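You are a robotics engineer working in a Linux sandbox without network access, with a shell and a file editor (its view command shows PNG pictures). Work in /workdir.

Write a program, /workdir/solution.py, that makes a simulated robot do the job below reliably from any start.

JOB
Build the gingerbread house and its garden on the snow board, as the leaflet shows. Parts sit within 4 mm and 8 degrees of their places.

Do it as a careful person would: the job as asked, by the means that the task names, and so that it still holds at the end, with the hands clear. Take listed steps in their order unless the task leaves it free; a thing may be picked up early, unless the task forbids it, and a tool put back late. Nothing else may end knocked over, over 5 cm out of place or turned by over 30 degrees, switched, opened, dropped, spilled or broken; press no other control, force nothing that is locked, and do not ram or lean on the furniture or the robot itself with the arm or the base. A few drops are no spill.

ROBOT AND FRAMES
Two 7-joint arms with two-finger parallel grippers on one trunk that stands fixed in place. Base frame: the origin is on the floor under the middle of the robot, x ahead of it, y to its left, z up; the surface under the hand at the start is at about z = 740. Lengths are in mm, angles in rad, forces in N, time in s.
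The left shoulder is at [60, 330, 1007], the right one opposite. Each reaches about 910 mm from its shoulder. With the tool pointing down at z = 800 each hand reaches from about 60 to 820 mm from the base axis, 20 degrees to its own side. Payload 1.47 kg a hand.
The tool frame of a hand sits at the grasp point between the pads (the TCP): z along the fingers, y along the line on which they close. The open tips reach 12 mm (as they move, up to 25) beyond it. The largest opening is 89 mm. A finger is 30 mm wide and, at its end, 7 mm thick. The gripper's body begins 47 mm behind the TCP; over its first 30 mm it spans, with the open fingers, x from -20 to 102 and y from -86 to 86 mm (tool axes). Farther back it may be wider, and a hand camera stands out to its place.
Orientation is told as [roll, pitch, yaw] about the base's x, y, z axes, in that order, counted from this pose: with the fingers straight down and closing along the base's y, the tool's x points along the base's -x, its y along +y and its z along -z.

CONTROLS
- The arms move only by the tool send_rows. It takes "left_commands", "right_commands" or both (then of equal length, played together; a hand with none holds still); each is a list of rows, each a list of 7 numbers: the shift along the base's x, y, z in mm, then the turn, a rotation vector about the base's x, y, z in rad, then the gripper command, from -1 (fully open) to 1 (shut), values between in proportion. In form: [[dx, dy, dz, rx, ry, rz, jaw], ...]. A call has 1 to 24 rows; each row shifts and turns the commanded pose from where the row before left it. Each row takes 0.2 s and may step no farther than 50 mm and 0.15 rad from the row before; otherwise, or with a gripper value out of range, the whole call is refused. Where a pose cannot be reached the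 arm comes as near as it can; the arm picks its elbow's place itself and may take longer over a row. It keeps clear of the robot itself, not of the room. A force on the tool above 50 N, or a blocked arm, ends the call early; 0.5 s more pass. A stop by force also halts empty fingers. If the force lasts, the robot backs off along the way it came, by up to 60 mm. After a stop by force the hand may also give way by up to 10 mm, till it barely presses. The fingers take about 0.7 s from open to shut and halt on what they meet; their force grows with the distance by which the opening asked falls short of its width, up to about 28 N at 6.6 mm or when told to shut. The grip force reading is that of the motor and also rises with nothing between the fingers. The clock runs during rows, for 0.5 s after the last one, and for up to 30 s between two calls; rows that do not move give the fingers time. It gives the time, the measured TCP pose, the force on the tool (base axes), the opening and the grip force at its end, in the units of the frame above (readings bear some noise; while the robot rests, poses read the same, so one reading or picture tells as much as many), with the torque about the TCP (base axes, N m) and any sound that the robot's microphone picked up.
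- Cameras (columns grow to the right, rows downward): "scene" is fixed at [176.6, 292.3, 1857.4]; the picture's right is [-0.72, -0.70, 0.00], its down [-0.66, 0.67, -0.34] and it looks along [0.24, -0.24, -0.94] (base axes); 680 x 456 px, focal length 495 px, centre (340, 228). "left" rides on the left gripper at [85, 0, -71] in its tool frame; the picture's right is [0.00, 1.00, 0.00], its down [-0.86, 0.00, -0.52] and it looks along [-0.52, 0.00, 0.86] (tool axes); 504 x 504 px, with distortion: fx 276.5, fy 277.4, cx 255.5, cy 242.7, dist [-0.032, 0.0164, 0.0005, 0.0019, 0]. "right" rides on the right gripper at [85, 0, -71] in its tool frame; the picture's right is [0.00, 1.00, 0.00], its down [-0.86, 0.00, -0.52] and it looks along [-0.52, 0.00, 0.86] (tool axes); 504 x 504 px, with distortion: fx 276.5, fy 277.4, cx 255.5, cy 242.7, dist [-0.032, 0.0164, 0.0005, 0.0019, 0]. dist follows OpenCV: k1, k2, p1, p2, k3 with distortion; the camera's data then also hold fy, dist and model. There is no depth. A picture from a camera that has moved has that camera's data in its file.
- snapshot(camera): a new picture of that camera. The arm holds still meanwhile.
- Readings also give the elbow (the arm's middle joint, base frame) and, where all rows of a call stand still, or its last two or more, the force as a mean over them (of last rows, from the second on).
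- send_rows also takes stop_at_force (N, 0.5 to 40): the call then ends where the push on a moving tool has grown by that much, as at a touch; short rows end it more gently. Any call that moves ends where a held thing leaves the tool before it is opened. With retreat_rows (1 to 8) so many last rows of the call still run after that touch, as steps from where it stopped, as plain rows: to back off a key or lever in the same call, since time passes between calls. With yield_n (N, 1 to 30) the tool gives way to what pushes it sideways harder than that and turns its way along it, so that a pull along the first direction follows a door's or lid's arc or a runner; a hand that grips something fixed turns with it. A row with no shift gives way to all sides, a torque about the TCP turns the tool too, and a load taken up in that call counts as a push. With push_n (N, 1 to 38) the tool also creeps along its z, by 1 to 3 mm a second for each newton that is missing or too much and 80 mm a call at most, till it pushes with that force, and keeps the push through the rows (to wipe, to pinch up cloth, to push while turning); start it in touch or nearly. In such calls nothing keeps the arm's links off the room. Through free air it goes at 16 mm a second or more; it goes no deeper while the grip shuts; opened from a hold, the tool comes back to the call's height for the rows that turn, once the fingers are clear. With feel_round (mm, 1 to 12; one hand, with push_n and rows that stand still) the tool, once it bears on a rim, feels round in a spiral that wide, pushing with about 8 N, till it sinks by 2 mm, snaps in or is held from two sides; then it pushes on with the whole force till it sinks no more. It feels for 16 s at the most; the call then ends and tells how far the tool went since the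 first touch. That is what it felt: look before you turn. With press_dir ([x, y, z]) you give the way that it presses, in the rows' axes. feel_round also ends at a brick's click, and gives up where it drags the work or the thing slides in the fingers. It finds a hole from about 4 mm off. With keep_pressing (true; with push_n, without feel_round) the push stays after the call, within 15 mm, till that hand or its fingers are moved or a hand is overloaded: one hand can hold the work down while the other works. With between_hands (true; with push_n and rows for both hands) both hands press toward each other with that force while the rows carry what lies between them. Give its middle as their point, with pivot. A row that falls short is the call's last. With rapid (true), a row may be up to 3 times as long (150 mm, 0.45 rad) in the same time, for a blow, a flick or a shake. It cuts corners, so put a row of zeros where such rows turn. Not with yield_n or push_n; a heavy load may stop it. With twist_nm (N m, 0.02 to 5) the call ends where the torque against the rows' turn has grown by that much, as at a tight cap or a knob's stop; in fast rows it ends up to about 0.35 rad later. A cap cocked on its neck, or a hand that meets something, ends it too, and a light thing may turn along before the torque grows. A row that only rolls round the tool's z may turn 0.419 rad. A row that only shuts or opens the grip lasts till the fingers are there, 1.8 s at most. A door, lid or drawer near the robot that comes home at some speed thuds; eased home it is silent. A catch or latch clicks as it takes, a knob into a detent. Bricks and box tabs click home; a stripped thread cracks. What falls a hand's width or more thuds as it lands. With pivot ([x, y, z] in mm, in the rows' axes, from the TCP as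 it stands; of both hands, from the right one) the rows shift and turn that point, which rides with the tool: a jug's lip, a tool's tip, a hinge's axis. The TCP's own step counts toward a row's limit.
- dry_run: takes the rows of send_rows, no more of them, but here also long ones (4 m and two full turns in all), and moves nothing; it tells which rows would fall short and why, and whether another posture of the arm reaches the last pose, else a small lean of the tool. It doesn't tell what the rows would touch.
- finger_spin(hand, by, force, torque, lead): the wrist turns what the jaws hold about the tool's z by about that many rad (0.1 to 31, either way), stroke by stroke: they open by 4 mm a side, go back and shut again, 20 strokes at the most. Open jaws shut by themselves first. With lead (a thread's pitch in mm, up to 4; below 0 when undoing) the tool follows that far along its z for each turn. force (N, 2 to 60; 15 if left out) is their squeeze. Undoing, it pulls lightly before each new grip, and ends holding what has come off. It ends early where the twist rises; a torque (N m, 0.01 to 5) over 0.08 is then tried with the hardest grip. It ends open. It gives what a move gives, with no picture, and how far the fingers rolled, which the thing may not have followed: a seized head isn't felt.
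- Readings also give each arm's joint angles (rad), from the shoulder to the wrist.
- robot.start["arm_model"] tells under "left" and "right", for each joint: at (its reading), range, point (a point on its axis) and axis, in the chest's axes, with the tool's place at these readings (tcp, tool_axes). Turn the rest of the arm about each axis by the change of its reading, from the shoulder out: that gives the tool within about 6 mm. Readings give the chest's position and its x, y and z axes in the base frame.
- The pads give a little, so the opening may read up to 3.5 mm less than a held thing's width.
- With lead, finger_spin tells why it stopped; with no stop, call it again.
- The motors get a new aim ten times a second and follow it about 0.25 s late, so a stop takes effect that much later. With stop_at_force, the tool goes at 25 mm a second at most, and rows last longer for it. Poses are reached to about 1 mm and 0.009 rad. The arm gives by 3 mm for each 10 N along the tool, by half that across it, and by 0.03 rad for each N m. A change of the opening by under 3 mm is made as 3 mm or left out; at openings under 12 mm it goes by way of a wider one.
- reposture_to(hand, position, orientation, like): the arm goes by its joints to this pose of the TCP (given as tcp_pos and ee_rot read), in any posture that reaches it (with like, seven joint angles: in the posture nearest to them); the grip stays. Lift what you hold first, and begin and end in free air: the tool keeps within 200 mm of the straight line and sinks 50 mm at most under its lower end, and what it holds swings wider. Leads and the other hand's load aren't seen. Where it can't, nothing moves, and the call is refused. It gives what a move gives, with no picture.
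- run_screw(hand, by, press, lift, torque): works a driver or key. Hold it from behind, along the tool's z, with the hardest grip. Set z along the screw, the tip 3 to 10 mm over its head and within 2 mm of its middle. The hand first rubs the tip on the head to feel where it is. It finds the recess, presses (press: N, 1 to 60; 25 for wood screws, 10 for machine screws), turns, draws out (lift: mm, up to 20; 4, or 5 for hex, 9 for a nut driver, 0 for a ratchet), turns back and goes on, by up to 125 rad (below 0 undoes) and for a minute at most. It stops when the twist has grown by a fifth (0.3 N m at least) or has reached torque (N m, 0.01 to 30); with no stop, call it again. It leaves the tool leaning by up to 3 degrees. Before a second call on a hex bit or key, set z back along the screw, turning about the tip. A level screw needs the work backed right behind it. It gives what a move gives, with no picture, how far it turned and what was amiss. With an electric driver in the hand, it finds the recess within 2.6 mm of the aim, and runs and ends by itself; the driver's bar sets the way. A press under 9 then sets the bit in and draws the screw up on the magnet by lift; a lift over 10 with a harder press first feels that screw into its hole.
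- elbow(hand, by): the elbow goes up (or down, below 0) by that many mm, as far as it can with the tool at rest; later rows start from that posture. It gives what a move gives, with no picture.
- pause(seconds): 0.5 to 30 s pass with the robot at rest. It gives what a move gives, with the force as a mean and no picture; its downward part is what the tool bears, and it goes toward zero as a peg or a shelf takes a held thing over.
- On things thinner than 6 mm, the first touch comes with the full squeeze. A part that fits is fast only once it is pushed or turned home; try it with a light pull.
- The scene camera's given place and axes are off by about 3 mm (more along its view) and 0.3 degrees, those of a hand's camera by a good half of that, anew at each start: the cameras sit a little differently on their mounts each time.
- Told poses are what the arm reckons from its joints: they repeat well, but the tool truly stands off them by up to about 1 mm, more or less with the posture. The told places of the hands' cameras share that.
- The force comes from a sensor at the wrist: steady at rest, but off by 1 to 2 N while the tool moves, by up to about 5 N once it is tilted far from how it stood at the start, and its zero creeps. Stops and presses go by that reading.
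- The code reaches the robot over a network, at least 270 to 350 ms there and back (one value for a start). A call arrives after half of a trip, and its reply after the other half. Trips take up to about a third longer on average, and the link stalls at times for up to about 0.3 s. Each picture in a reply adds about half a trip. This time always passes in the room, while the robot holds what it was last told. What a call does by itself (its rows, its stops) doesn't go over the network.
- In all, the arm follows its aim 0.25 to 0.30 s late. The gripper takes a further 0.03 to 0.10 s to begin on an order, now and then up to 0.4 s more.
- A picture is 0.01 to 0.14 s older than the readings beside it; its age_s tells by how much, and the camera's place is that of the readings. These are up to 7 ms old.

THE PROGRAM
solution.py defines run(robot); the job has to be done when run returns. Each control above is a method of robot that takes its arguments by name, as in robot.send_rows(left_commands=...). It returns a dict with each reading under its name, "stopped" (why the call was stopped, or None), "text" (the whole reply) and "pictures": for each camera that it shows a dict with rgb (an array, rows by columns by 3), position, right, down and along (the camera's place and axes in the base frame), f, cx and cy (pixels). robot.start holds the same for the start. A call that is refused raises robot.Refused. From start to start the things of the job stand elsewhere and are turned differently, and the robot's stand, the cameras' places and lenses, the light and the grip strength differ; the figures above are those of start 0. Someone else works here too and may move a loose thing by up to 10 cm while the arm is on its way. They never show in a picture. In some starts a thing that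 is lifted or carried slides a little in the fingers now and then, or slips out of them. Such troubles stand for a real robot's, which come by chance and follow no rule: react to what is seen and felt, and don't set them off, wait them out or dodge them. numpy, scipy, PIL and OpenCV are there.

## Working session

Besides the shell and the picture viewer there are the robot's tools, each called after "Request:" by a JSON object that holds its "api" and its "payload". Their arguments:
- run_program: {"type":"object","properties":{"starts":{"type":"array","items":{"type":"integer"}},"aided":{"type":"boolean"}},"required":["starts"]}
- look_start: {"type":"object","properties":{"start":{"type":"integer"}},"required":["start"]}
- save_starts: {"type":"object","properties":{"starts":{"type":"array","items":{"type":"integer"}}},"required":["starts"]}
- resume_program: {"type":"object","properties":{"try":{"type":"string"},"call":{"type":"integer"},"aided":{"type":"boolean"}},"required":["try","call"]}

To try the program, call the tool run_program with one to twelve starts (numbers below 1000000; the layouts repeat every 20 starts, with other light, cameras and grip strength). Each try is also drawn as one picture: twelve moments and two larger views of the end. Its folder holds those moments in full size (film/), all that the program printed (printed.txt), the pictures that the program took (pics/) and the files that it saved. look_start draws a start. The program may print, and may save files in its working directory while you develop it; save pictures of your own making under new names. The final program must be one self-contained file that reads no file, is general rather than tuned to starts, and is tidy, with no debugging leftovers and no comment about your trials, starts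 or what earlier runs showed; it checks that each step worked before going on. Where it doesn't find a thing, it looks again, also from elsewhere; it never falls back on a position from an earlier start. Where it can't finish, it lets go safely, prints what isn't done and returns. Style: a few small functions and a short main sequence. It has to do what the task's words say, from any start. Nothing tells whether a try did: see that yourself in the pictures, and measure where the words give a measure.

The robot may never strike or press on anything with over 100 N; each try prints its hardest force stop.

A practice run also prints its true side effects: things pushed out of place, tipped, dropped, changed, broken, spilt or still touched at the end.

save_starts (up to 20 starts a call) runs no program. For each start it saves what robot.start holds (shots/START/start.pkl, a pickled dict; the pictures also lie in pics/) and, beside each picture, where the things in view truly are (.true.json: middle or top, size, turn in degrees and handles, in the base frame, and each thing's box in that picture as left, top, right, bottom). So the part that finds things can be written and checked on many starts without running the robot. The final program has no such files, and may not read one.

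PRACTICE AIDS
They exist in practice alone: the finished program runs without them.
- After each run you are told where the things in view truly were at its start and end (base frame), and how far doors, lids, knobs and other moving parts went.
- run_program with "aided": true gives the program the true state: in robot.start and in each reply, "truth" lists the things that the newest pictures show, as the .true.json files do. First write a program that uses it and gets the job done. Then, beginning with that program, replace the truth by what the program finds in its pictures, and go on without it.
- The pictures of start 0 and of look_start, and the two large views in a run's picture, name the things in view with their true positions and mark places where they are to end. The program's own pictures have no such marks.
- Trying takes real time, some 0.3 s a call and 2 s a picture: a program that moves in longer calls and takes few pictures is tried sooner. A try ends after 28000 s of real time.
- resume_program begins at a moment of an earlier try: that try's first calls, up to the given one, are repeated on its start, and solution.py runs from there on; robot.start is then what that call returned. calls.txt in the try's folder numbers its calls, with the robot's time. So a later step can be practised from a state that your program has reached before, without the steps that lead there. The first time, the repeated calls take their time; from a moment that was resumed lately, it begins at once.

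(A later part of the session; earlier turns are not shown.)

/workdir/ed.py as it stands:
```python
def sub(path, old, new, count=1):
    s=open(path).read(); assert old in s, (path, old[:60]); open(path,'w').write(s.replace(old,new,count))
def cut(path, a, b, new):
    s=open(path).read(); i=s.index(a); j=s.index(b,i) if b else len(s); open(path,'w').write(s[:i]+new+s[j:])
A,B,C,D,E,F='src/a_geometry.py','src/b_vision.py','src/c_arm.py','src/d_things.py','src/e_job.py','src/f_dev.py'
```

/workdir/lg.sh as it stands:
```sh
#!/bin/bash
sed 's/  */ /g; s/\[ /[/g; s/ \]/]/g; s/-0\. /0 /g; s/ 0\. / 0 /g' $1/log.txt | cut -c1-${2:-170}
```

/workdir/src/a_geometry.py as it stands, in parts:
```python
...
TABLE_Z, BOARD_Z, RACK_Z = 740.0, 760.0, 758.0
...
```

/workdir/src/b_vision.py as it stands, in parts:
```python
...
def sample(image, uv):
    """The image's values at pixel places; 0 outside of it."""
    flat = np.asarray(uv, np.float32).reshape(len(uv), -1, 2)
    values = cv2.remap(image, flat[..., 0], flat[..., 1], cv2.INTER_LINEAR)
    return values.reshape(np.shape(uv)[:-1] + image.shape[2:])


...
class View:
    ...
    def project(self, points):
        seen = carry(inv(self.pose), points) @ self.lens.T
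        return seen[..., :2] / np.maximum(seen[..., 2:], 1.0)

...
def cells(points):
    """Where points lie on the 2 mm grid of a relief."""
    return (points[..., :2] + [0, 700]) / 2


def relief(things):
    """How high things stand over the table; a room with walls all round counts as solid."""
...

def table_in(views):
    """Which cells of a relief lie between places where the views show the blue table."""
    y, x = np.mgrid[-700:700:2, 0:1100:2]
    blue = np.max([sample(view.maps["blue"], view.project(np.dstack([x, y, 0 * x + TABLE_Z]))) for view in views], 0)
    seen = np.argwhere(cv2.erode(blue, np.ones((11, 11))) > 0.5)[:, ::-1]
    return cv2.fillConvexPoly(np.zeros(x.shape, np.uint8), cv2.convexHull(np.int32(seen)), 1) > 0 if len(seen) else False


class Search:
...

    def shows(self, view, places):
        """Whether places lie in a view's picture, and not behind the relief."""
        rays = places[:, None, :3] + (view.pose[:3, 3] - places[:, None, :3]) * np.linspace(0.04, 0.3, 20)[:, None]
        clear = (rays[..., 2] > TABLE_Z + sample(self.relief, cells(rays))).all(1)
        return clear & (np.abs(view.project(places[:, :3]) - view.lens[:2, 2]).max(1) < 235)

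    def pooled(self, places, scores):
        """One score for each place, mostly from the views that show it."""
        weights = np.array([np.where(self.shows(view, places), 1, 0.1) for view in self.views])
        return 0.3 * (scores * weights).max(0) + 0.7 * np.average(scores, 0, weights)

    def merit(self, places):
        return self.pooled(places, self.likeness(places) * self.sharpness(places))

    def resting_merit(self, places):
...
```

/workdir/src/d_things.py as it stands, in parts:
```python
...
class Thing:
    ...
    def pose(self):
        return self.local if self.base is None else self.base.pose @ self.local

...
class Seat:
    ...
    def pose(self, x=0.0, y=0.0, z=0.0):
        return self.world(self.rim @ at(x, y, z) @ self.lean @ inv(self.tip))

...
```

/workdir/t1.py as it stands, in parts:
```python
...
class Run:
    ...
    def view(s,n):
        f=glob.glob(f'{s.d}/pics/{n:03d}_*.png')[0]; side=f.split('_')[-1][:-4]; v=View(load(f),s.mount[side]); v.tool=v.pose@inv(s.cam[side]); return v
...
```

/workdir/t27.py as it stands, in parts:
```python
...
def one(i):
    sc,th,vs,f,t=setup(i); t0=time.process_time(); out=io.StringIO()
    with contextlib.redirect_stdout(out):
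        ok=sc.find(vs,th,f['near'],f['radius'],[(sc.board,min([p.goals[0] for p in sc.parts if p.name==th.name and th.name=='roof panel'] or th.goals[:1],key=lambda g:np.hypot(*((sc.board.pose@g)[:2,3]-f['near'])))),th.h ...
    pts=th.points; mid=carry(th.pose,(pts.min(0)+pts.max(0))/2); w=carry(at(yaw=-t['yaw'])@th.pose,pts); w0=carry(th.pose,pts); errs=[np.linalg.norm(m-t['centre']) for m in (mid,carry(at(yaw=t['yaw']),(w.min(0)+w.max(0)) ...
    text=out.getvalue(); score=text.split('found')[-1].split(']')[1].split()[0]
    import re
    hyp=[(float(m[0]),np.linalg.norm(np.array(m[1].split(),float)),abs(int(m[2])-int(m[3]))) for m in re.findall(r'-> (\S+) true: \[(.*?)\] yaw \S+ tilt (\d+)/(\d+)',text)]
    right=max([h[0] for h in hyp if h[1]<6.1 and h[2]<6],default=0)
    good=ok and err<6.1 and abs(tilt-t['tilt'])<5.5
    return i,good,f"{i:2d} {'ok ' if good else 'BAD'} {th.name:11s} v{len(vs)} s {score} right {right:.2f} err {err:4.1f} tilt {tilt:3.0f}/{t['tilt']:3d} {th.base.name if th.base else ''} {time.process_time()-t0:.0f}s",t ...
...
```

```bash
cd /workdir && export OMP_NUM_THREADS=1; python3 - <<'E'
from ed import *
cut(B,'    def shows(self, view, places):','    def merit(self, places):','''    def pooled(self, places, scores):
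        """One score for each place, mostly from the views that show it; it counts less if few do."""
        shown = [unblocked(self.relief, places[:, :3], view.pose[:3, 3]) &
                 (np.abs(view.project(places[:, :3]) - view.lens[:2, 2]).max(1) < 235) for view in self.views]
        weights = np.where(shown, 1, 0.1)
        return 0.3 * (scores * weights).max(0) + 0.7 * (scores * weights).sum(0) / weights.sum(0).clip(0.6 * len(shown))

''')
sub(B,'def table_in(views):','''def unblocked(heights, points, eye):
    """Whether points can be seen from an eye, over a relief."""
    rays = points[:, None] + (eye - points[:, None]) * np.linspace(0.04, 0.3, 20)[:, None]
    return (rays[..., 2] > TABLE_Z + sample(heights, cells(rays))).all(1)


def table_in(views):''')
sub('t27.py','''    good=ok and''','''    seats=[(float(m[1]),np.linalg.norm(np.array(m[2].split(),float))) for m in re.findall(r'find \\D+ (snow board|rack) .*-> (\\S+) true: \\[(.*?)\\]',text)]
    other=max([float(m) for m in re.findall(r'find \\D+ None .*-> (\\S+) true',text)])
    open('tmp/seats.txt','a').write(''.join(f"{i} {th.name.replace(' ','_')} {s} {e:.1f} {other}\\n" for s,e in seats if s>0.3*other or e<5))
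    good=ok and''')
E
rm -f tmp/seats.txt; timeout 575 python3 t27.py
```

```text
 1 BAD door        v2 s 0.23 right 0.19 err 13.3 tilt 101/ 90  5s
 3 BAD lower tree  v2 s 0.55 right 0.00 err  1.3 tilt  79/ 90  6s
21 BAD side wall   v3 s 0.22 right 0.22 err  6.4 tilt   0/  6 wall rack 8s
22 BAD gable       v3 s 0.13 right 0.00 err 216.0 tilt  90/ 21  9s
32 BAD lower tree  v3 s 0.29 right 0.29 err  6.1 tilt  20/ 18  8s
35 BAD upper tree  v3 s 0.40 right 0.38 err  4.2 tilt 108/114  8s
37 BAD upper tree  v3 s 0.44 right 0.37 err  7.2 tilt  49/ 42  7s
48 BAD fence       v3 s 0.28 right 0.27 err  3.7 tilt  64/ 73  7s
53 BAD door        v3 s 0.28 right 0.00 err  3.0 tilt  88/ 69  7s
61 BAD door        v3 s 0.18 right 0.00 err 56.2 tilt  79/ 64  6s
67 BAD door        v3 s 0.36 right 0.29 err  5.4 tilt   3/  9  6s
68 BAD door        v3 s 0.15 right 0.11 err 69.4 tilt  90/  0  7s
92 BAD roof panel  v3 s 0.26 right 0.24 err  7.8 tilt  59/ 60  10s
95 BAD door        v3 s 0.24 right 0.22 err  2.4 tilt  20/ 29  6s
96 BAD door        v3 s 0.21 right 0.00 err 12.7 tilt 147/ 60  7s
114 BAD fence       v3 s 0.57 right 0.50 err  3.6 tilt  65/ 72  7s
115 BAD yellow lollipop v3 s 0.45 right 0.44 err  3.3 tilt  93/106  7s
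117 BAD yellow lollipop v3 s 0.70 right 0.00 err  1.2 tilt  76/ 86  6s
134 BAD red lollipop v3 s 0.16 right 0.00 err 45.4 tilt  78/ 35  7s
102 of 121 scores [0.17, 0.18, 0.19, 0.22, 0.22, 0.23, 0.23, 0.23] time 7.7
```

```bash
cd /workdir && sort -k4 -n tmp/seats.txt | awk '{printf "%s %s s=%s e=%s r=%.2f | ", $1,$2,$3,$4,$3/$5}'
```

```text
124 door s=0.39 e=0.2 r=1.50 | 129 upper_tree s=0.27 e=0.3 r=1.50 | 127 upper_tree s=0.19 e=0.8 r=1.00 | 19 gable s=0.34 e=0.8 r=1.70 | 58 fence s=0.18 e=0.8 r=1.20 | 81 side_wall s=0.39 e=0.9 r=1.30 | 104 upper_tree s=0.25 e=1.1 r=1.92 | 83 side_wall s=0.49 e=1.2 r=1.26 | 94 gable s=0.49 e=1.3 r=1.58 | 25 lower_tree s=0.52 e=1.6 r=1.68 | 79 gable s=0.55 e=1.6 r=1.53 | 132 upper_tree s=0.17 e=1.7 r=0.71 | 80 side_wall s=0.4 e=1.7 r=1.38 | 59 gable s=0.34 e=1.9 r=1.62 | 68 door s=0.11 e=1.9 r=0.73 | 82 gable s=0.47 e=1.9 r=1.47 | 98 side_wall s=0.36 e=1.9 r=1.16 | 13 gable s=0.3 e=2.0 r=1.76 | 43 fence s=0.17 e=2.1 r=1.31 | 86 side_wall s=0.38 e=2.1 r=1.27 | 133 upper_tree s=0.22 e=2.2 r=0.96 | 60 door s=0.32 e=2.3 r=1.68 | 90 side_wall s=0.43 e=2.3 r=1.23 | 8 side_wall s=0.22 e=2.4 r=1.10 | 84 side_wall s=0.38 e=2.4 r=1.23 | 44 lower_tree s=0.09 e=2.7 r=0.39 | 32 lower_tree s=0.18 e=5.5 r=0.62 | 31 lower_tree s=0.15 e=6.1 r=0.52 | 21 side_wall s=0.22 e=6.4 r=1.00 | 109 lower_tree s=0.12 e=7.1 r=0.44 | 126 lower_tree s=0.17 e=7.6 r=0.77 | 46 lower_tree s=0.13 e=7.8 r=0.57 | 103 lower_tree s=0.18 e=8.0 r=0.72 | 33 lower_tree s=0.12 e=9.0 r=0.41 | 10 gable s=0.14 e=9.1 r=0.54 | 53 door s=0.1 e=9.8 r=0.36 | 96 door s=0.12 e=13.3 r=0.57 | 14 side_wall s=0.13 e=13.9 r=0.41 | 48 fence s=0.17 e=15.8 r=0.61 | 22 gable s=0.06 e=19.7 r=0.46 | 38 upper_tree s=0.13 e=19.8 r=0.52 | 7 gable s=0.1 e=28.0 r=0.33 | 
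```

```bash
cd /workdir && ./lg.sh runs/024_start169 260 | grep -B7 -A1 "FAIL transfer.*fell short" | cut -c1-260; ./lg.sh runs/024_start169 200 | sed -n '/c213 p25/,/c222/p' ; grep -A12 "^21[3-9] " runs/024_start169/calls.txt | head -12; ./lg.sh runs/024_start168 260 | grep -B4 -A1 "FAIL transfer.*fell short"; grep -h "fell short" runs/02[1-3]*/log.txt | cut -c1-120
```

```text
[322.5 c135 p17] fit wall rack d [-15.9 12.3 0.2 0.1 0 -1.9] share 0.68 n 271 
[322.5 c135 p17] found side wall None [678.7 304.8 760.8 89.9 0.1 106.9] 0.61 true: [0 2.2 1.7] yaw 0 tilt 90/90
[322.5 c135 p17] plan side wall: left cost 2.34 grip 61 goal [550. 440. 743. 90. 0 90.]
[359.1 c140 p18] fit side wall d [0.7 0.6 2.8 0 -0.3 -0.1] share 0.53 n 248 true: [-0.6 1.6 -1.1] yaw 0 tilt 90/90
[369.3 c145 p18] grip 0.8 width 58.1 force 6.5
[372.4 c147 p18] grip 1.5 width 57.7 force 7.6
[375.6 c149 p18] grip 2.2 width 57.0 force 9.5
[377.8 c150 p18] FAIL transfer the left arm fell short by 6 mm and 0 degrees 9.5 57.0
[400.2 c159 p18] FAIL the left arm fell short by 6 mm and 0 degrees true: [149.3 30. 58.6] yaw -28 tilt 0/90
[534.4 c213 p25] fit snow board d [0.4 0 -0.3 -0.1 -0.1 -0.1] share 0.79 n 416 
[534.4 c213 p25] fit side wall d [-1.1 0.4 0.7 -0.8 1.2 -2.1] share 0.70 n 148 true: [1.7 -10. 1.8] yaw -33 tilt 90/89
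[534.4 c213 p25] == side wall
[534.4 c213 p25] plan side wall: right cost 0.56 grip 12 goal [440. -440. 740. 0 0. 0.]
[572.1 c219 p25] reposture: [1.94 -1.09 -1.71 2.18 -0.11 0.89 -1.58] [-0.05 0.29 0.09 2.1 0.96 1.3 -2.34]
[577.3 c221 p25] FAIL the right arm fell short by 5 mm and 1 degrees true: [1.7 -10. 1.8] yaw -33 tilt 90/89
[583.2 c223 p25] == side wall
[610.0 c239 p28] fit snow board d [0.1 -0.3 0 0.1 0.1 -0.] share 0.92 n 1114 
[610.0 c239 p28] found side wall None [491.1 -136. 808. 92.6 80.6 -161.] 0.37 true: [-2.3 -0.1 0.1] yaw -2 tilt 90/90
[610.0 c239 p28] plan side wall: left cost 2.75 grip 32 goal [461.2 178.8 743. 90. 0 -135.]
[655.3 c247 p29] fit side wall d [-1.1 -1.1 0 -0.4 -0.3 -1.1] share 0.40 n 219 true: [-1.1 0.8 0.1] yaw -1 tilt 90/90
[664.7 c252 p29] grip 0.8 width 57.7 force 6.8
[667.3 c254 p29] grip 1.5 width 57.7 force 7.3
[670.5 c256 p29] grip 2.2 width 57.0 force 8.4
[691.0 c265 p29] == side wall
[691.0 c265 p29] plan side wall: left cost 3.71 grip 19 goal [55. -82. 50. 180. -90. 0.]
[728.5 c271 p30] fit side wall d [-1.6 -0.1 0.7 0 -0.1 0.] share 0.65 n 255 true: [0.9 0.1 -0.] yaw 0 tilt 90/90
[737.9 c276 p30] grip 0.8 width 57.7 force 6.6
[740.5 c278 p30] grip 1.5 width 57.0 force 7.6
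[743.2 c280 p30] grip 2.2 width 57.0 force 8.2
[757.9 c286 p31] fit snow board d [0 1. 0.1 -0.1 -0.1 0.] share 0.84 n 632 
[757.9 c286 p31] hand side wall pinch 8.1 width 57.0 true: [-4.9 0.2 0.1] yaw 8 tilt 84/96
[770.1 c290 p31] touch (0, -8) at [-0.3 -7.8 5.6] F [0.5 -0.1 1.]
[771.6 c291 p31] touch (0, -8) at [-0.3 -7.8 5.5] F [0.7 0.1 0.7]
[773.0 c293 p32] fit snow board d [-0.1 -0.8 0.4 0 0.1 -0.] share 0.71 n 492 
[773.0 c293 p32] gauge [-0.1 -7.1 5.5] true: [-5.3 0.2 0.7] yaw 11 tilt 85/95
[773.0 c293 p32] foot [0 -1.2 -0.] 0.44
[779.7 c295 p32] touch [0. 0.] at [-0.4 1. -3.7] F [0.3 0.2 -0.1]
[783.2 c296 p32] slide [7.4 1.1 -4.4] F [0. 0.3 0.4]
[785.5 c297 p32] upright [8. -0.7 4.8 -0.3 0.1 -0.1] F [-0.1 0.3 0.3]
[787.9 c298 p32] push [-0.2 -1.1 4.7 -0.1 0.2 0.2] F [0.1 0.1 1.3]
[794.0 c303 p33] fit snow board d [0.2 0.2 -0.1 -0.1 0 -0.1] share 0.68 n 407 
[794.0 c303 p33] fit side wall d [-0.8 1. 2.9 -0.9 -0.1 -0.5] share 0.49 n 153 true: [1.5 6.1 -0.3] yaw 16 tilt 90/90
[794.0 c303 p33] == side wall
[794.0 c303 p33] plan side wall: right cost 0.58 grip 12 goal [440. -440. 740. 0 0. 0.]
[843.2 c312 p34] fit snow board d [-0.4 0.3 0.4 0.1 0 0.2] share 0.72 n 828 
[843.2 c312 p34] fit side wall d [0 0 0.2 0.1 -0.9 0.4] share 0.31 n 138 true: [-0.2 6.6 -0.3] yaw 89 tilt 90/91
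[843.2 c312 p34] FAIL it is not in its place true: [-0.7 6.5 -0.1] yaw 22 tilt 90/90
[849.5 c314 p34] == side wall
[876.3 c330 p37] fit snow board d [-0.3 -0.6 -0.5 0 0 -0.] share 0.83 n 1089 
[876.3 c330 p37] found side wall None [475.4 -140.6 807.3 88.8 -80.8 -162.1] 0.29 true: [2.6 0.6 -0.2] yaw -1 tilt 90/90
[876.3 c330 p37] plan side wall: right cost 0.87 grip 12 goal [440. -440. 740. 0 0. 0.]
[914.7 c335 p38] fit side wall d [1.2 -1.9 -3.1 0.3 -1.7 2.4] share 0.67 n 167 true: [2.4 2.6 2.9] yaw 13 tilt 90/92
[924.2 c340 p38] grip 0.8 width 5.9 force 13.1
[932.4 c343 p38] STOP send_rows stopped in row 24 (right hand): the held thing left the tool; the commanded pose is now the measured one
[932.4 c343 p38] TEXT ['heard: thud']
[932.4 c343 p38] FAIL transfer stopped in row 24 (right hand): the held thing left the tool; the commanded pose is now the measured one 0.0 1.8
[932.4 c343 p38] FAIL stopped in row 24 (right hand): the held thing left the tool; the commanded pose is now the measured one true: [-29.9 323.9 -81.6] yaw 26 tilt 90/24
[932.4 c343 p38] == side wall
[959.5 c359 p41] found side wall None [426.8 -453.3 740.5 90. 0 178.8] 1.08 true: [0.5 2.5 0.3] yaw 0 tilt 90/90
[959.5 c359 p41] plan side wall: right cost 5.35 grip 18 goal [55. -82. 50. 180. -90. 0.]
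[1006.2 c366 p42] fit side wall d [-0.5 0.5 0.8 0 0.2 0.] share 0.83 n 257 true: [0.8 2.1 -0.5] yaw -0 tilt 90/90
[1016.1 c371 p42] grip 0.8 width 58.1 force 6.3
[1019.2 c373 p42] grip 1.5 width 57.7 force 7.5
[1022.1 c375 p42] grip 2.2 width 57.0 force 8.1
[1036.6 c381 p43] fit snow board d [0.7 -1. 0 -0.1 -0.1 -0.2] share 0.98 n 659 
[1036.6 c381 p43] hand side wall pinch 7.7 width 57.0 true: [-0.8 -0.6 -0.4] yaw -3 tilt 96/96
[1050.8 c385 p43] touch (0, -8) at [0.3 -7.6 0.6] F [0. 0.9 -0.6]
[1052.1 c387 p44] fit snow board d [-0.1 -0.8 0 -0.1 0.1 -0.2] share 0.89 n 420 
[1052.1 c387 p44] gauge [0.7 -6.4 0.7] true: [-0.6 -0.5 -0.4] yaw 1 tilt 95/96
[1052.1 c387 p44] foot [0 -0.4 -0.] 0.46
[1059.0 c389 p44] touch [0. 0.] at [0.3 -0.3 -4.5] F [0.2 0.8 -0.8]
[1062.4 c390 p44] slide [7.5 -0.4 -4.1] F [0.1 2.7 -0.5]
[1064.8 c391 p44] upright [7.5 0 5.1 0 0 -0.] F [-0.2 1.5 -0.5]
[1067.1 c392 p44] push [0 -0.7 4.4 0 0.1 0.2] F [0.5 1.2 -0.5]
[1073.2 c397 p45] fit snow board d [0 0.3 0 -0.1 0 0.1] share 0.92 n 433 
[1073.2 c397 p45] fit side wall d [-0.4 -0.6 2.8 -0.2 0.4 1.6] share 0.93 n 120 true: [0.8 -0.2 0.1] yaw -46 tilt 90/90
[1073.2 c397 p45] GIVE UP side wall
[1073.2 c397 p45] == side wall
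[1073.2 c397 p45] plan side wall: left cost 0.28 grip 9 goal [-43. 23. 0 0. 0 90.]
[1092.9 c405 p46] fit wall rack d [-1.2 0.1 0 0. 0 0.2] share 0.69 n 361 
[1092.9 c405 p46] fit wall rack d [-1.2 0.1 0 0 0. 0.2] share 0.69 n 361 
[1092.9 c405 p46] fit side wall d [0.5 -0.2 0 -0.1 0.1 0.1] share 0.66 n 122 true: [0.1 -0.6 0.2] yaw -1 tilt 0/0
[1102.5 c410 p46] grip 0.8 width 6.6 force 11.7
[1105.1 c412 p46] grip 1.5 width 5.9 force 26.6
[1116.3 c418 p47] fit snow board d [-0.1 2.4 0.4 0.1 0.1 -0.1] share 1.00 n 1027 
[1116.3 c418 p47] hand side wall pinch 27.5 width 5.6 true: [-0.9 0 -0.4] yaw 0 tilt 0/0
[1122.5 c422 p48] fit snow board d [0.1 0 0.2 0 0 0.] share 1.00 n 818 
[1132.4 c425 p48] touch [0. 0.] at [-0.3 0 0.] F [0.3 0.2 0.1]
[1132.4 c425 p48] aim [0. 0.] at [-0.3 0 0.] true: [1. -0.1 11.3] yaw -0 tilt 1/0
[1141.8 c427 p48] push [0.2 -0.2 1.1 0.2 0.1 0.3] F [0. 0.1 0.6]
[1148.0 c432 p49] fit snow board d [-0.1 -0.1 -0.2 -0.1 0.1 0.] share 0.98 n 751 
[1148.0 c432 p49] fit side wall d [-0.2 -0.1 -0.8 0.1 0.7 0.3] share 0.99 n 85 true: [-0.6 -0.9 1.3] yaw -0 tilt 0/1
[1148.0 c432 p49] == door
[1148.0 c432 p49] NO GRIP None
[1148.0 c432 p49] FAIL no grip reaches both its place and its goal true: [-0.1 1.2 -0.4] yaw -0 tilt 0/0
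[1183.5 c434 p49] == door
[1217.9 c453 p52] fit garden rack d [-0.7 0.3 -0.1 0 0.1 -0.] share 0.87 n 599 
[1217.9 c453 p52] found door garden rack [619.6 -239.9 746.9 -0.5 0 -90.2] 0.23 true: [0.1 0.1 0.1] yaw 0 tilt 0/1
[1217.9 c453 p52] NO GRIP None
[1217.9 c453 p52] FAIL no grip reaches both its place and its goal true: [0.1 0.1 0.1] yaw 0 tilt 0/1
[1217.9 c453 p52] == door
[1279.7 c470 p55] fit garden rack d [-0.4 0.6 -0.2 0 0 0.] share 0.84 n 539 
[1279.7 c470 p55] found door garden rack [620. -238.9 747. -0.6 0.3 -89.8] 0.21 true: [1. -0.3 -0.] yaw -0 tilt 0/1
[1279.7 c470 p55] NO GRIP None
[1279.7 c470 p55] FAIL no grip reaches both its place and its goal true: [1. -0.3 -0.] yaw -0 tilt 0/1
[1279.7 c470 p55] == door
[1340.8 c487 p58] fit garden rack d [0.1 0.4 -0.2 0 0.1 -0.] share 0.89 n 593 
[1340.8 c487 p58] found door garden rack [620.6 -239.1 746.9 0.5 0.3 -90.] 0.31 true: [0.8 -0.3 0.2] yaw -0 tilt 0/1
[1340.8 c487 p58] NO GRIP None
[1340.8 c487 p58] FAIL no grip reaches both its place and its goal true: [0.8 -0.3 0.2] yaw -0 tilt 0/1
[1340.8 c487 p58] == door
[1405.8 c504 p61] fit garden rack d [0.4 -0.5 0.1 0 0 0.] share 0.85 n 589 
[1405.8 c504 p61] found door garden rack [619.8 -239.8 746.7 -0.3 0.1 -90.1] 0.30 true: [0.2 0 0.3] yaw 0 tilt 0/0
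[1405.8 c504 p61] NO GRIP None
[1405.8 c504 p61] FAIL no grip reaches both its place and its goal true: [0.2 0 0.3] yaw 0 tilt 0/0
[1405.8 c504 p61] == door
[1465.9 c520 p64] fit garden rack d [-0.2 0.1 -0.1 0 0. 0.] share 0.83 n 545 
[1465.9 c520 p64] found door garden rack [619.9 -238.8 746.9 -0.6 0.4 -89.7] 0.22 true: [0.9 -0.2 0.1] yaw -0 tilt 0/1
[1465.9 c520 p64] NO GRIP None
[1465.9 c520 p64] FAIL no grip reaches both its place and its goal true: [0.9 -0.2 0.1] yaw -0 tilt 0/1
[1465.9 c520 p64] == door
[1527.8 c537 p67] fit garden rack d [0.3 0.5 -0.1 0 0 -0.1] share 0.85 n 592 
[1527.8 c537 p67] found door garden rack [620.5 -239.6 746.8 0.4 0.3 -89.9] 0.32 true: [0.3 -0.3 0.2] yaw -0 tilt 0/0
[1527.8 c537 p67] NO GRIP None
[1527.8 c537 p67] FAIL no grip reaches both its place and its goal true: [0.3 -0.3 0.2] yaw -0 tilt 0/0
[1527.8 c537 p67] == door
[1592.9 c554 p70] fit garden rack d [0.3 -0.6 0.2 0 0 0.1] share 0.87 n 605 
[1592.9 c554 p70] found door garden rack [620. -239.8 747. -0.4 0.2 -89.9] 0.39 true: [0.1 -0.2 0.] yaw -0 tilt 0/0
[1592.9 c554 p70] NO GRIP None
[1592.9 c554 p70] FAIL no grip reaches both its place and its goal true: [0.1 -0.2 0.] yaw -0 tilt 0/0
[1592.9 c554 p70] == door
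[1653.4 c570 p73] fit garden rack d [-0.1 0.5 0 0 0. 0.] share 0.84 n 533 
[1653.4 c570 p73] found door garden rack [620.2 -239.4 746.9 -0.5 0.4 -89.7] 0.22 true: [0.4 -0.4 0.1] yaw -0 tilt 0/1
[1653.4 c570 p73] NO GRIP None
[1653.4 c570 p73] FAIL no grip reaches both its place and its goal true: [0.4 -0.4 0.1] yaw -0 tilt 0/1
[1653.4 c570 p73] == door
[1714.5 c586 p76] fit garden rack d [-0.9 -0.1 -0.3 0 0 -0.1] share 0.85 n 604 
[1714.5 c586 p76] found door garden rack [620.4 -239.1 746.9 0.2 0.4 -90.2] 0.33 true: [0.7 -0.3 0.1] yaw 0 tilt 0/0
[1714.5 c586 p76] NO GRIP None
[1714.5 c586 p76] FAIL no grip reaches both its place and its goal true: [0.7 -0.3 0.1] yaw 0 tilt 0/0
[1714.5 c586 p76] GIVE UP door
[1714.5 c586 p76] == roof panel
[1714.5 c586 p76] plan roof panel: right cost 0.26 grip 2 goal [33.6 23. 88.9 45. 0 90.]
[1762.7 c593 p77] fit roof panel d [-0.3 -0.5 0.3 0 0. 0.1] share 0.90 n 335 true: [-0.5 -0.4 -0.4] yaw -0 tilt 0/0
[1772.2 c598 p77] grip 0.8 width 17.5 force 3.3
[1774.8 c600 p77] grip 1.5 width 17.5 force 4.5
[1777.5 c602 p77] grip 2.2 width 17.1 force 5.6
[1781.6 c605 p77] STOP send_rows stopped in row 4 (right hand): the held thing left the tool; the commanded pose is now the measured one
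[1781.6 c605 p77] FAIL transfer stopped in row 4 (right hand): the held thing left the tool; the commanded pose is now the measured one 0.1 15.0
[1781.6 c605 p77] FAIL stopped in row 4 (right hand): the held thing left the tool; the commanded pose is now the measured one true: [-0.3 0.2 -163.4] yaw -0 tilt 0/0
[1786.7 c607 p77] == roof panel
[1813.4 c624 p80] fit garden rack d [1. -2.1 0.2 0 -0.1 0.2] share 0.90 n 310 
[1813.4 c624 p80] found roof panel None [453.8 -306. 739.4 -0.2 0 143.3] 0.96 true: [-0.2 -0.2 0.6] yaw -0 tilt 0/0
[1813.4 c624 p80] plan roof panel: right cost 0.41 grip 0 goal [33.6 23. 88.9 45. 0 90.]
[1830.3 c629 p81] fit roof panel d [-0.1 -0.5 0.2 0 0.1 -0.2] share 0.81 n 305 true: [-0.1 0.3 0.4] yaw -0 tilt 0/0
[1839.8 c634 p81] grip 0.8 width 17.5 force 3.9
[1842.4 c636 p81] grip 1.5 width 17.1 force 5.0
[1853.8 c642 p82] fit snow board d [0.7 -2.6 0 0 -0.1 0.3] share 0.82 n 421 
[1853.8 c642 p82] hand roof panel pinch 5.1 width 17.1 true: [-0.3 -0.8 -5.7] yaw -1 tilt 45/45
[1853.8 c642 p82] fit roof panel d [-1. -0.3 -5.8 -0.6 -0.3 -0.4] share 0.88 n 186 true: [0.8 -0.5 0.1] yaw -0 tilt 45/44
[1853.8 c642 p82] fit roof panel d [-0.1 0 0.1 0 0 -0.1] share 0.88 n 188 true: [0.8 -0.5 -0.] yaw -0 tilt 45/44
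[1860.3 c646 p83] fit snow board d [-0.1 0.2 -0.1 0 0 -0.2] share 0.93 n 356 
[1860.3 c646 p83] fit roof panel d [0. 0 0 0 0.1 -0.] share 0.95 n 148 true: [0.4 -0.1 0.4] yaw -0 tilt 46/45
[1860.3 c646 p83] fit roof panel d [0. 0 0 0 0 -0.] share 0.95 n 171 true: [0.4 -0.1 0.4] yaw -0 tilt 46/45
[1870.0 c649 p83] touch [0. 0.] at [0.9 0.2 0.2] F [0. 1. 1.4]
[1870.0 c649 p83] aim [0. 0.] at [0.9 0.2 0.2] true: [-0.9 -0.5 13.4] yaw 0 tilt 46/45
[1874.4 c650 p83] push [1.6 0.5 1.2 0 0 -0.1] F [0.1 0.2 2.5]
[1880.8 c655 p84] fit snow board d [-0.5 0.4 -0.1 0 0 -0.] share 0.88 n 373 
[1880.8 c655 p84] fit roof panel d [1.3 -2.4 1.2 0.1 -0.4 0.1] share 0.96 n 195 true: [0.1 0.6 0.6] yaw 0 tilt 45/45
[1880.8 c655 p84] == roof panel
[1880.8 c655 p84] plan roof panel: left cost 0.44 grip 0 goal [-33.6 23. 88.9 45. 0 -90.]
[1897.9 c663 p85] fit roof panel d [-1.6 -1. 0.1 0 0 0.] share 0.91 n 315 true: [1.1 0.2 -0.1] yaw -0 tilt 0/0
[1907.4 c668 p85] grip 0.8 width 17.5 force 3.0
[1910.0 c670 p85] grip 1.5 width 17.5 force 5.2
[1918.4 c675 p86] fit snow board d [0.1 2.2 0.3 0.1 0 -0.1] share 0.97 n 586 
[1918.4 c675 p86] hand roof panel pinch 4.5 width 17.5 true: [1.1 0.2 -2.1] yaw -1 tilt 45/45
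[1918.4 c675 p86] fit roof panel d [0 -0.2 -2.1 -0.7 -0.7 -0.7] share 0.92 n 148 true: [1.2 0.3 0.] yaw 0 tilt 45/45
[1918.4 c675 p86] fit roof panel d [0.1 0 -0.7 0 -0.4 -0.2] share 0.88 n 136 true: [1.2 0.3 0.7] yaw 1 tilt 45/45
[1925.0 c679 p87] fit snow board d [-0.2 0 0.1 0.1 0 0.] share 0.95 n 561 
[1925.0 c679 p87] fit roof panel d [-0.2 -0.1 1. -0.1 0.9 0.3] share 0.85 n 156 true: [1.1 0 -0.5] yaw 0 tilt 46/45
[1925.0 c679 p87] fit roof panel d [0 0 0.2 0 0. -0.] share 0.88 n 161 true: [1.1 0 -0.7] yaw 0 tilt 46/45
[1935.5 c682 p87] touch [0. 0.] at [-0.2 0.3 -0.9] F [0.4 -0.4 0.6]
[1935.5 c682 p87] aim [0. 0.] at [-0.2 0.3 -0.9] true: [0.8 0.1 13.5] yaw 1 tilt 46/45
[1939.7 c683 p87] push [0.9 0.6 0.3 0 -0.2 0.2] F [0.1 0 1.4]
[1945.9 c688 p88] fit snow board d [-0.2 0.2 -0.1 0 0.1 0.] share 0.99 n 590 
[1945.9 c688 p88] fit roof panel d [0.4 -1.4 0.3 0.4 -0.1 0.1] share 0.97 n 132 true: [1.2 0.9 -0.] yaw 0 tilt 45/45
[1945.9 c688 p88] == candy stick
[1945.9 c688 p88] plan candy stick: left cost 0.96 grip 4 goal [0. 23. 131. 10. 0 -90.]
[1957.6 c693 p89] fit candy stick d [-0.6 -1.1 0 0. 0 0.1] share 0.76 n 271 true: -
[1967.1 c698 p89] grip 0.8 width 11.5 force 3.6
[1969.9 c700 p89] grip 1.5 width 11.9 force 7.0
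[1972.5 c702 p89] grip 2.2 width 11.9 force 11.8
[1981.1 c707 p90] fit snow board d [0 0 0 -0.1 0 -0.1] share 1.00 n 957 
[1981.1 c707 p90] hand candy stick pinch 11.7 width 11.9 true: -
[1987.1 c711 p91] fit snow board d [0.2 -0.3 0.4 0 0.1 0.] share 0.92 n 885 
[1996.7 c714 p91] touch [0. 0.] at [0.1 -0.4 1.8] F [-0.3 -0.2 1.4]
[1998.2 c715 p91] touch [0. 0.] at [0.1 -0.2 1.5] F [-0.5 -0.7 1.2]
[1998.2 c715 p91] aim [0. 0.] at [0.1 -0.2 1.5] true: -
[2000.0 c716 p91] push [-0.4 0.5 0.4 0 -0.3 -0.2] F [-0.6 -0.2 2.]
[2006.2 c721 p92] fit snow board d [-0.3 0.1 -0.4 0 0 0.1] share 0.99 n 965 
[2006.2 c721 p92] fit candy stick d [-0.3 0.8 0.8 0.4 0.7 -0.4] share 0.87 n 227 true: -
[2006.2 c721 p92] == lower tree
[2006.2 c721 p92] plan lower tree: right cost 0.22 grip 9 goal [-113. -22. -12. 0 0. 180.]
[2022.4 c728 p93] fit garden rack d [0.5 2.4 0.2 0 -0.2 -0.1] share 0.69 n 515 
[2022.4 c728 p93] fit garden rack d [0.5 2.4 0.2 0 -0.2 -0.1] share 0.69 n 515 
[2022.4 c728 p93] fit lower tree d [0.1 0.1 0 0.4 0 0.1] share 0.78 n 61 true: [-0.6 -0.5 -0.6] yaw -0 tilt 0/0
[2031.9 c733 p93] grip 0.8 width 6.3 force 25.1
[2046.2 c739 p94] fit snow board d [-0.2 -1.4 0.1 0 0 -0.1] share 0.99 n 698 
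[2046.2 c739 p94] hand lower tree pinch 25.3 width 6.3 true: [-1.3 -0.5 -0.6] yaw -0 tilt 8/8
[2050.4 c740 p94] STOP send_rows test drop in row 2 of 3
[2050.4 c740 p94] FAIL transfer test drop in row 2 of 3 0.1 2.1
[2050.4 c740 p94] FAIL test drop in row 2 of 3 true: [-5.9 -1. 33.5] yaw -0 tilt 8/8
[2055.4 c742 p94] == lower tree
[2094.4 c761 p97] fit snow board d [1.7 -0.1 -0.3 0.1 -0.1 0.1] share 0.81 n 906 
[2094.4 c761 p97] found lower tree None [473.8 97.7 752.2 1. -13.5 -71.8] 0.22 true: [0.9 -0.5 1.9] yaw -1 tilt 15/14
[2094.4 c761 p97] plan lower tree: left cost 0.27 grip 0 goal [-113. -22. -12. 0 0. 0.]
[2112.9 c766 p98] fit lower tree d [0.3 0.1 0.5 -0.3 1.1 -0.3] share 0.70 n 163 true: [0.1 -0.8 1.3] yaw -1 tilt 15/12
[2122.4 c771 p98] grip 0.8 width 6.3 force 12.1
[2125.1 c773 p98] grip 1.5 width 5.9 force 27.4
[2130.3 c777 p99] fit snow board d [-1.8 0.3 0.4 -0.1 0 0.] share 0.99 n 702 
[2130.3 c777 p99] hand lower tree pinch 27.6 width 5.9 true: [-0.5 -0.6 1.8] yaw 0 tilt 10/8
[2145.2 c781 p99] touch (0, -8) at [0.5 -8.3 -0.5] F [-0.6 -0.3 1.7]
[2146.5 c783 p100] fit snow board d [-0.3 0 0.2 0 0 -0.1] share 0.98 n 504 
[2146.5 c783 p100] gauge [0.8 -8.5 -0.8] true: [-0.8 -0.2 1.8] yaw 0 tilt 10/8
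[2153.6 c785 p100] touch [0. 0.] at [0.5 -0.7 -4.4] F [-0.6 0.3 0.8]
[2156.0 c786 p100] slide [-2.1 -0.2 -4.3] F [-0.3 -0.8 0.8]
[2158.3 c787 p100] upright [1. -0.1 7.7 0.2 0.4 0.] F [0.2 -1.8 0.5]
[2160.5 c788 p100] push [1.2 -0.3 -0.4 0.2 0.6 0.] F [0.3 -0.9 1.]
[2166.6 c793 p101] fit snow board d [0.1 -0.2 0.1 0 0. 0.1] share 0.99 n 573 
[2166.6 c793 p101] fit lower tree d [0.2 0.3 0.4 0.4 -0.1 0.5] share 0.84 n 122 true: [0.3 -0.5 -0.9] yaw -0 tilt 0/0
[2166.6 c793 p101] == lower tree
[2166.6 c793 p101] plan lower tree: right cost 0.60 grip 3 goal [113. -22. -12. 0 0. 180.]
[2186.5 c801 p102] fit garden rack d [-1.2 -0.4 -0.4 0 0. -0.] share 0.67 n 305 
[2186.5 c801 p102] fit garden rack d [-1.3 -0.4 -0.5 0 0 -0.] share 0.67 n 305 
[2186.5 c801 p102] fit lower tree d [0. 0.1 0.1 0 0 0.1] share 0.69 n 57 true: [0.8 -0.3 -0.1] yaw -0 tilt 0/0
[2196.3 c806 p102] grip 0.8 width 6.6 force 11.9
[2199.0 c808 p102] grip 1.5 width 5.9 force 27.8
[2212.6 c814 p103] fit snow board d [1.7 0.3 -0.7 0 0 0.] share 0.85 n 673 
[2212.6 c814 p103] hand lower tree pinch 27.5 width 5.9 true: [1.6 0.3 -11.4] yaw 0 tilt 5/8
[2221.4 c817 p103] touch (0, -8) at [-0.1 -7.6 10.2] F [-0.4 0.2 2.4]
[2222.8 c818 p103] touch (0, -8) at [0.1 -7.7 10.2] F [-0.1 -0.1 2.4]
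[2224.2 c820 p104] fit snow board d [1.2 0.2 -0.1 0 0 -0.] share 0.76 n 501 
[2224.2 c820 p104] gauge [-1.2 -7.9 10.3] true: [1.7 0.2 -11.1] yaw -0 tilt 5/8
[2231.3 c822 p104] touch [0. 0.] at [0.6 0.2 -3.4] F [-0.2 0 2.]
[2234.1 c823 p104] slide [3.4 0.4 -3.7] F [-0.3 0.8 2.]
[2236.4 c824 p104] upright [-0.1 -0.4 9.2 0.2 0.3 -0.] F [-0.6 0.8 1.7]
[2238.5 c825 p104] push [-0.7 -0.4 2. 0.1 0.4 -0.2] F [-0.4 -0.1 1.1]
[2240.0 c826 p104] push [-0.6 -0.5 0.7 0.2 0.2 -0.1] F [-0.3 -0.2 1.5]
[2246.1 c831 p105] fit snow board d [-1.4 -0.3 0 0.1 0 0.] share 0.85 n 653 
[2246.1 c831 p105] fit lower tree d [-0.2 -0.8 0.3 -0.1 -0.1 0.1] share 0.69 n 103 true: [0.2 0.1 -0.1] yaw 0 tilt 0/0
[2246.1 c831 p105] == upper tree
[2246.1 c831 p105] plan upper tree: right cost 0.18 grip 9 goal [-113. -22. 1. 0 0. 90.]
[2256.5 c836 p106] fit garden rack d [-1.5 0.5 -0.2 0 0 -0.2] share 0.64 n 388 
[2256.5 c836 p106] fit garden rack d [-1.5 0.5 -0.2 -0.1 0 -0.2] share 0.65 n 388 
[2256.5 c836 p106] fit upper tree d [0.3 0 0 0.3 0.1 0.] share 0.53 n 74 true: [2. -0.5 0.8] yaw 0 tilt 0/0
[2266.0 c841 p106] grip 0.8 width 6.6 force 12.7
[2277.1 c847 p107] fit snow board d [-0.6 0.8 0.3 0 0. 0.] share 0.72 n 419 
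[2277.1 c847 p107] hand upper tree pinch 12.6 width 6.6 true: [1.7 -0.3 1.] yaw 0 tilt 1/0
[2283.1 c851 p108] fit snow board d [-0.4 -0.8 0.1 0 0 -0.4] share 0.65 n 236 
[2292.7 c854 p108] touch [0. 0.] at [-0.6 0.4 0.2] F [-0.4 -1.9 0.1]
[2292.7 c854 p108] aim [0. 0.] at [-0.6 0.4 0.2] true: [2.3 -1.3 12.3] yaw 1 tilt 1/0
[2298.5 c855 p108] push [0. 0.7 -0.9 0 -0.1 -0.1] F [-0.1 -2.3 1.6]
[2304.5 c860 p109] fit snow board d [-0.2 -0.2 0 0 0.1 -0.4] share 0.82 n 277 
[2304.5 c860 p109] fit upper tree d [0.4 0.3 0 0 0.7 0.3] share 0.83 n 41 true: [-2.7 -0.7 0.2] yaw -0 tilt 0/1
[2304.5 c860 p109] == upper tree
[2304.5 c860 p109] plan upper tree: right cost 0.09 grip 9 goal [113. -22. 1. 0 0. 90.]
[2316.2 c865 p110] fit garden rack d [0.4 -0.4 -0.2 0 -0.1 0.] share 0.81 n 342 
[2316.2 c865 p110] fit upper tree d [0.1 -0.4 0 -0.3 0 -0.1] share 0.73 n 74 true: [1.8 0 1.] yaw 0 tilt 0/0
[2325.7 c870 p110] grip 0.8 width 6.3 force 15.1
[2335.3 c875 p111] fit snow board d [1.3 0.6 -0.2 0 0 0.9] share 1.00 n 328 
[2335.3 c875 p111] hand upper tree pinch 14.7 width 6.3 true: [1.2 0.8 1.] yaw 0 tilt 1/0
[2339.7 c876 p111] STOP send_rows test drop in row 1 of 3
[2339.7 c876 p111] FAIL transfer test drop in row 1 of 3 0.0 2.8
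[2339.7 c876 p111] FAIL test drop in row 1 of 3 true: [-0.6 1.5 35.1] yaw -1 tilt 1/0
[2344.8 c878 p111] == upper tree
[2369.8 c893 p114] fit snow board d [-1.3 -0.5 0 0 0 -0.2] share 0.99 n 477 
[2369.8 c893 p114] fit garden rack d [1.2 -0.2 0 0 -0.1 -0.1] share 0.89 n 332 
[2369.8 c893 p114] found upper tree snow board [537. -116.8 760.5 1.3 0.2 17.] 0.25 true: [-0.5 -0.4 0.5] yaw 1 tilt 0/1
[2369.8 c893 p114] == fence
[2369.8 c893 p114] plan fence: right cost 0.65 grip 1 goal [-85. -82. -12. 0 0. 180.]
[2389.0 c899 p115] fit garden rack d [0.4 0.5 0.4 0.2 0 0.1] share 0.87 n 287 
[2389.0 c899 p115] fit fence d [-0.1 -0.1 0 0.1 0 0.] share 0.86 n 70 true: [0.5 -0.4 0.3] yaw -0 tilt 0/0
[2398.5 c904 p115] grip 0.8 width 64.0 force 11.2
[2412.6 c910 p116] fit snow board d [1.2 -0.7 -0.2 0 0 0.] share 0.99 n 424 
[2412.6 c910 p116] hand fence pinch 10.6 width 64.0 true: [0.1 -0.1 0.] yaw -0 tilt 5/5
[2424.8 c914 p116] touch (0, -8) at [-0.1 -8.3 4.7] F [0.4 -2.6 0.7]
[2426.4 c915 p116] touch (0, -8) at [-0.2 -8.1 4.6] F [0.3 -2.4 0.4]
[2427.8 c917 p117] fit snow board d [-0.1 -0.4 0.3 0 0. 0.] share 0.90 n 296 
[2427.8 c917 p117] gauge [-0.2 -7.7 4.2] true: [0.1 0.1 -3.8] yaw -1 tilt 5/5
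[2427.8 c917 p117] foot [0. -0.6 -0.] 0.96
[2433.0 c919 p117] touch [0. 0.] at [0.6 -0.2 -0.3] F [0.4 -2.2 -0.6]
[2437.7 c921 p117] touch [0. 0.75] at [-0.4 0.8 -0.4] F [0.5 -2.2 -0.3]
[2442.1 c923 p117] touch [0. -1.25] at [0.2 -1.5 0.3] F [0.2 -2.3 -0.5]
[2446.7 c925 p117] touch [0. 1.75] at [0.1 2.3 -0.2] F [0.3 -2.4 -0.3]
[2451.2 c927 p117] touch [0. -0.75] at [0.2 -0.5 -0.3] F [0.1 -2.6 -0.3]
[2455.7 c929 p117] touch [0. 1.25] at [-0.2 1.9 -0.2] F [0.3 -2.4 -0.3]
[2461.1 c931 p117] touch [0. -2.5] at [0.1 -2. -0.5] F [0.3 -2.1 0.1]
[2465.4 c933 p117] touch [0. 0.75] at [0.1 0.3 -0.3] F [0. -2.2 -0.7]
[2470.5 c937 p118] fit snow board d [-0.1 0.6 -0.1 0 0 0.] share 1.00 n 437 
[2470.5 c937 p118] hand fence pinch 11.2 width 64.0 true: [0 -0.6 -1.4] yaw 0 tilt 3/5
[2484.7 c941 p118] touch (0, -8) at [0.4 -7.7 -0.1] F [0.1 -2.3 -0.2]
[2486.0 c943 p119] fit snow board d [0.3 -0.8 0.2 0 0. 0.1] share 0.88 n 294 
[2486.0 c943 p119] gauge [-0.1 -6.8 -0.3] true: [0. -0.1 -0.4] yaw 0 tilt 3/5
[2486.0 c943 p119] foot [0. -1.8 -0.] 0.95
[2491.5 c945 p119] touch [0. 1.] at [-0.8 0.9 -0.3] F [0.1 -2.4 -0.2]
[2497.3 c947 p119] touch [0. -1.] at [0.4 -0.9 -3.2] F [0.2 -2. 0.]
[2500.2 c948 p119] slide [-3.8 -0.6 -3.9] F [0.6 -2.6 -0.7]
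[2502.4 c949 p119] upright [0.9 0.9 8.4 0.3 0 0.2] F [0.2 -2.7 -0.5]
[2504.8 c950 p119] push [1. 0.6 2.1 0.2 -0.1 0.2] F [1. -1.6 -0.7]
[2506.3 c951 p119] push [1.2 0.5 1.7 0.3 -0.1 0.2] F [0.5 -1.8 0.]
[2512.4 c956 p120] fit snow board d [-0.2 0.3 0 0 -0.1 -0.1] share 0.99 n 493 
[2512.4 c956 p120] fit fence d [0.3 0.2 0.3 0.1 0.2 -0.3] share 0.97 n 69 true: [-0.2 -0.9 0.1] yaw 0 tilt 0/0
[2512.4 c956 p120] == fence
[2512.4 c956 p120] GIVE UP fence
[2512.4 c956 p120] == red lollipop
[2512.4 c956 p120] GIVE UP red lollipop
[2512.4 c956 p120] == yellow lollipop
[2512.4 c956 p120] GIVE UP yellow lollipop
[2520.3 c960 p121] END [('snow board', [525.0, -3.0, 750.0], -73.0, 0), ('gable wall', [506.0, -9.0, 815.0], -73.0, 0), ('gable wall', [592.0, 17.0, 815.0], -73.0, 0), ('chocolate door panel', [620.0,
213 534.9 s snapshot
214 557.3 s dry_run
215 563.1 s send_rows
216 565.0 s send_rows
217 566.5 s send_rows
218 567.0 s dry_run
219 572.1 s send_rows
220 575.2 s reposture_to
221 577.3 s send_rows
222 579.5 s send_rows
223 583.2 s send_rows
224 584.7 s send_rows
[1128.9 c508 p64] fit upper tree d [0. 0.2 -1.6 0 0.6 0.] share 0.74 n 144 true: [-0.8 0.8 0.2] yaw -0 tilt 90/90
[1138.1 c513 p64] grip 0.8 width 66.0 force 9.3
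[1142.2 c515 p64] grip 1.5 width 65.1 force 8.1
[1145.2 c517 p64] grip 2.2 width 65.1 force 9.7
[1147.4 c518 p64] FAIL transfer the left arm fell short by 6 mm and 0 degrees 9.9 64.9
[1166.8 c526 p64] FAIL the left arm fell short by 6 mm and 0 degrees true: [172.4 47.9 46.8] yaw -37 tilt 0/90
[1389.9 c696 p99]    FAIL transfer the right arm fell short by 160 mm and 17 degrees 24.9 6.5
[1391.8 c697 p99]    FAIL the right arm fell short by 6 mm and 1 degrees true: [-152.6   28.2 -269.5] yaw 14 tilt 0/14
```

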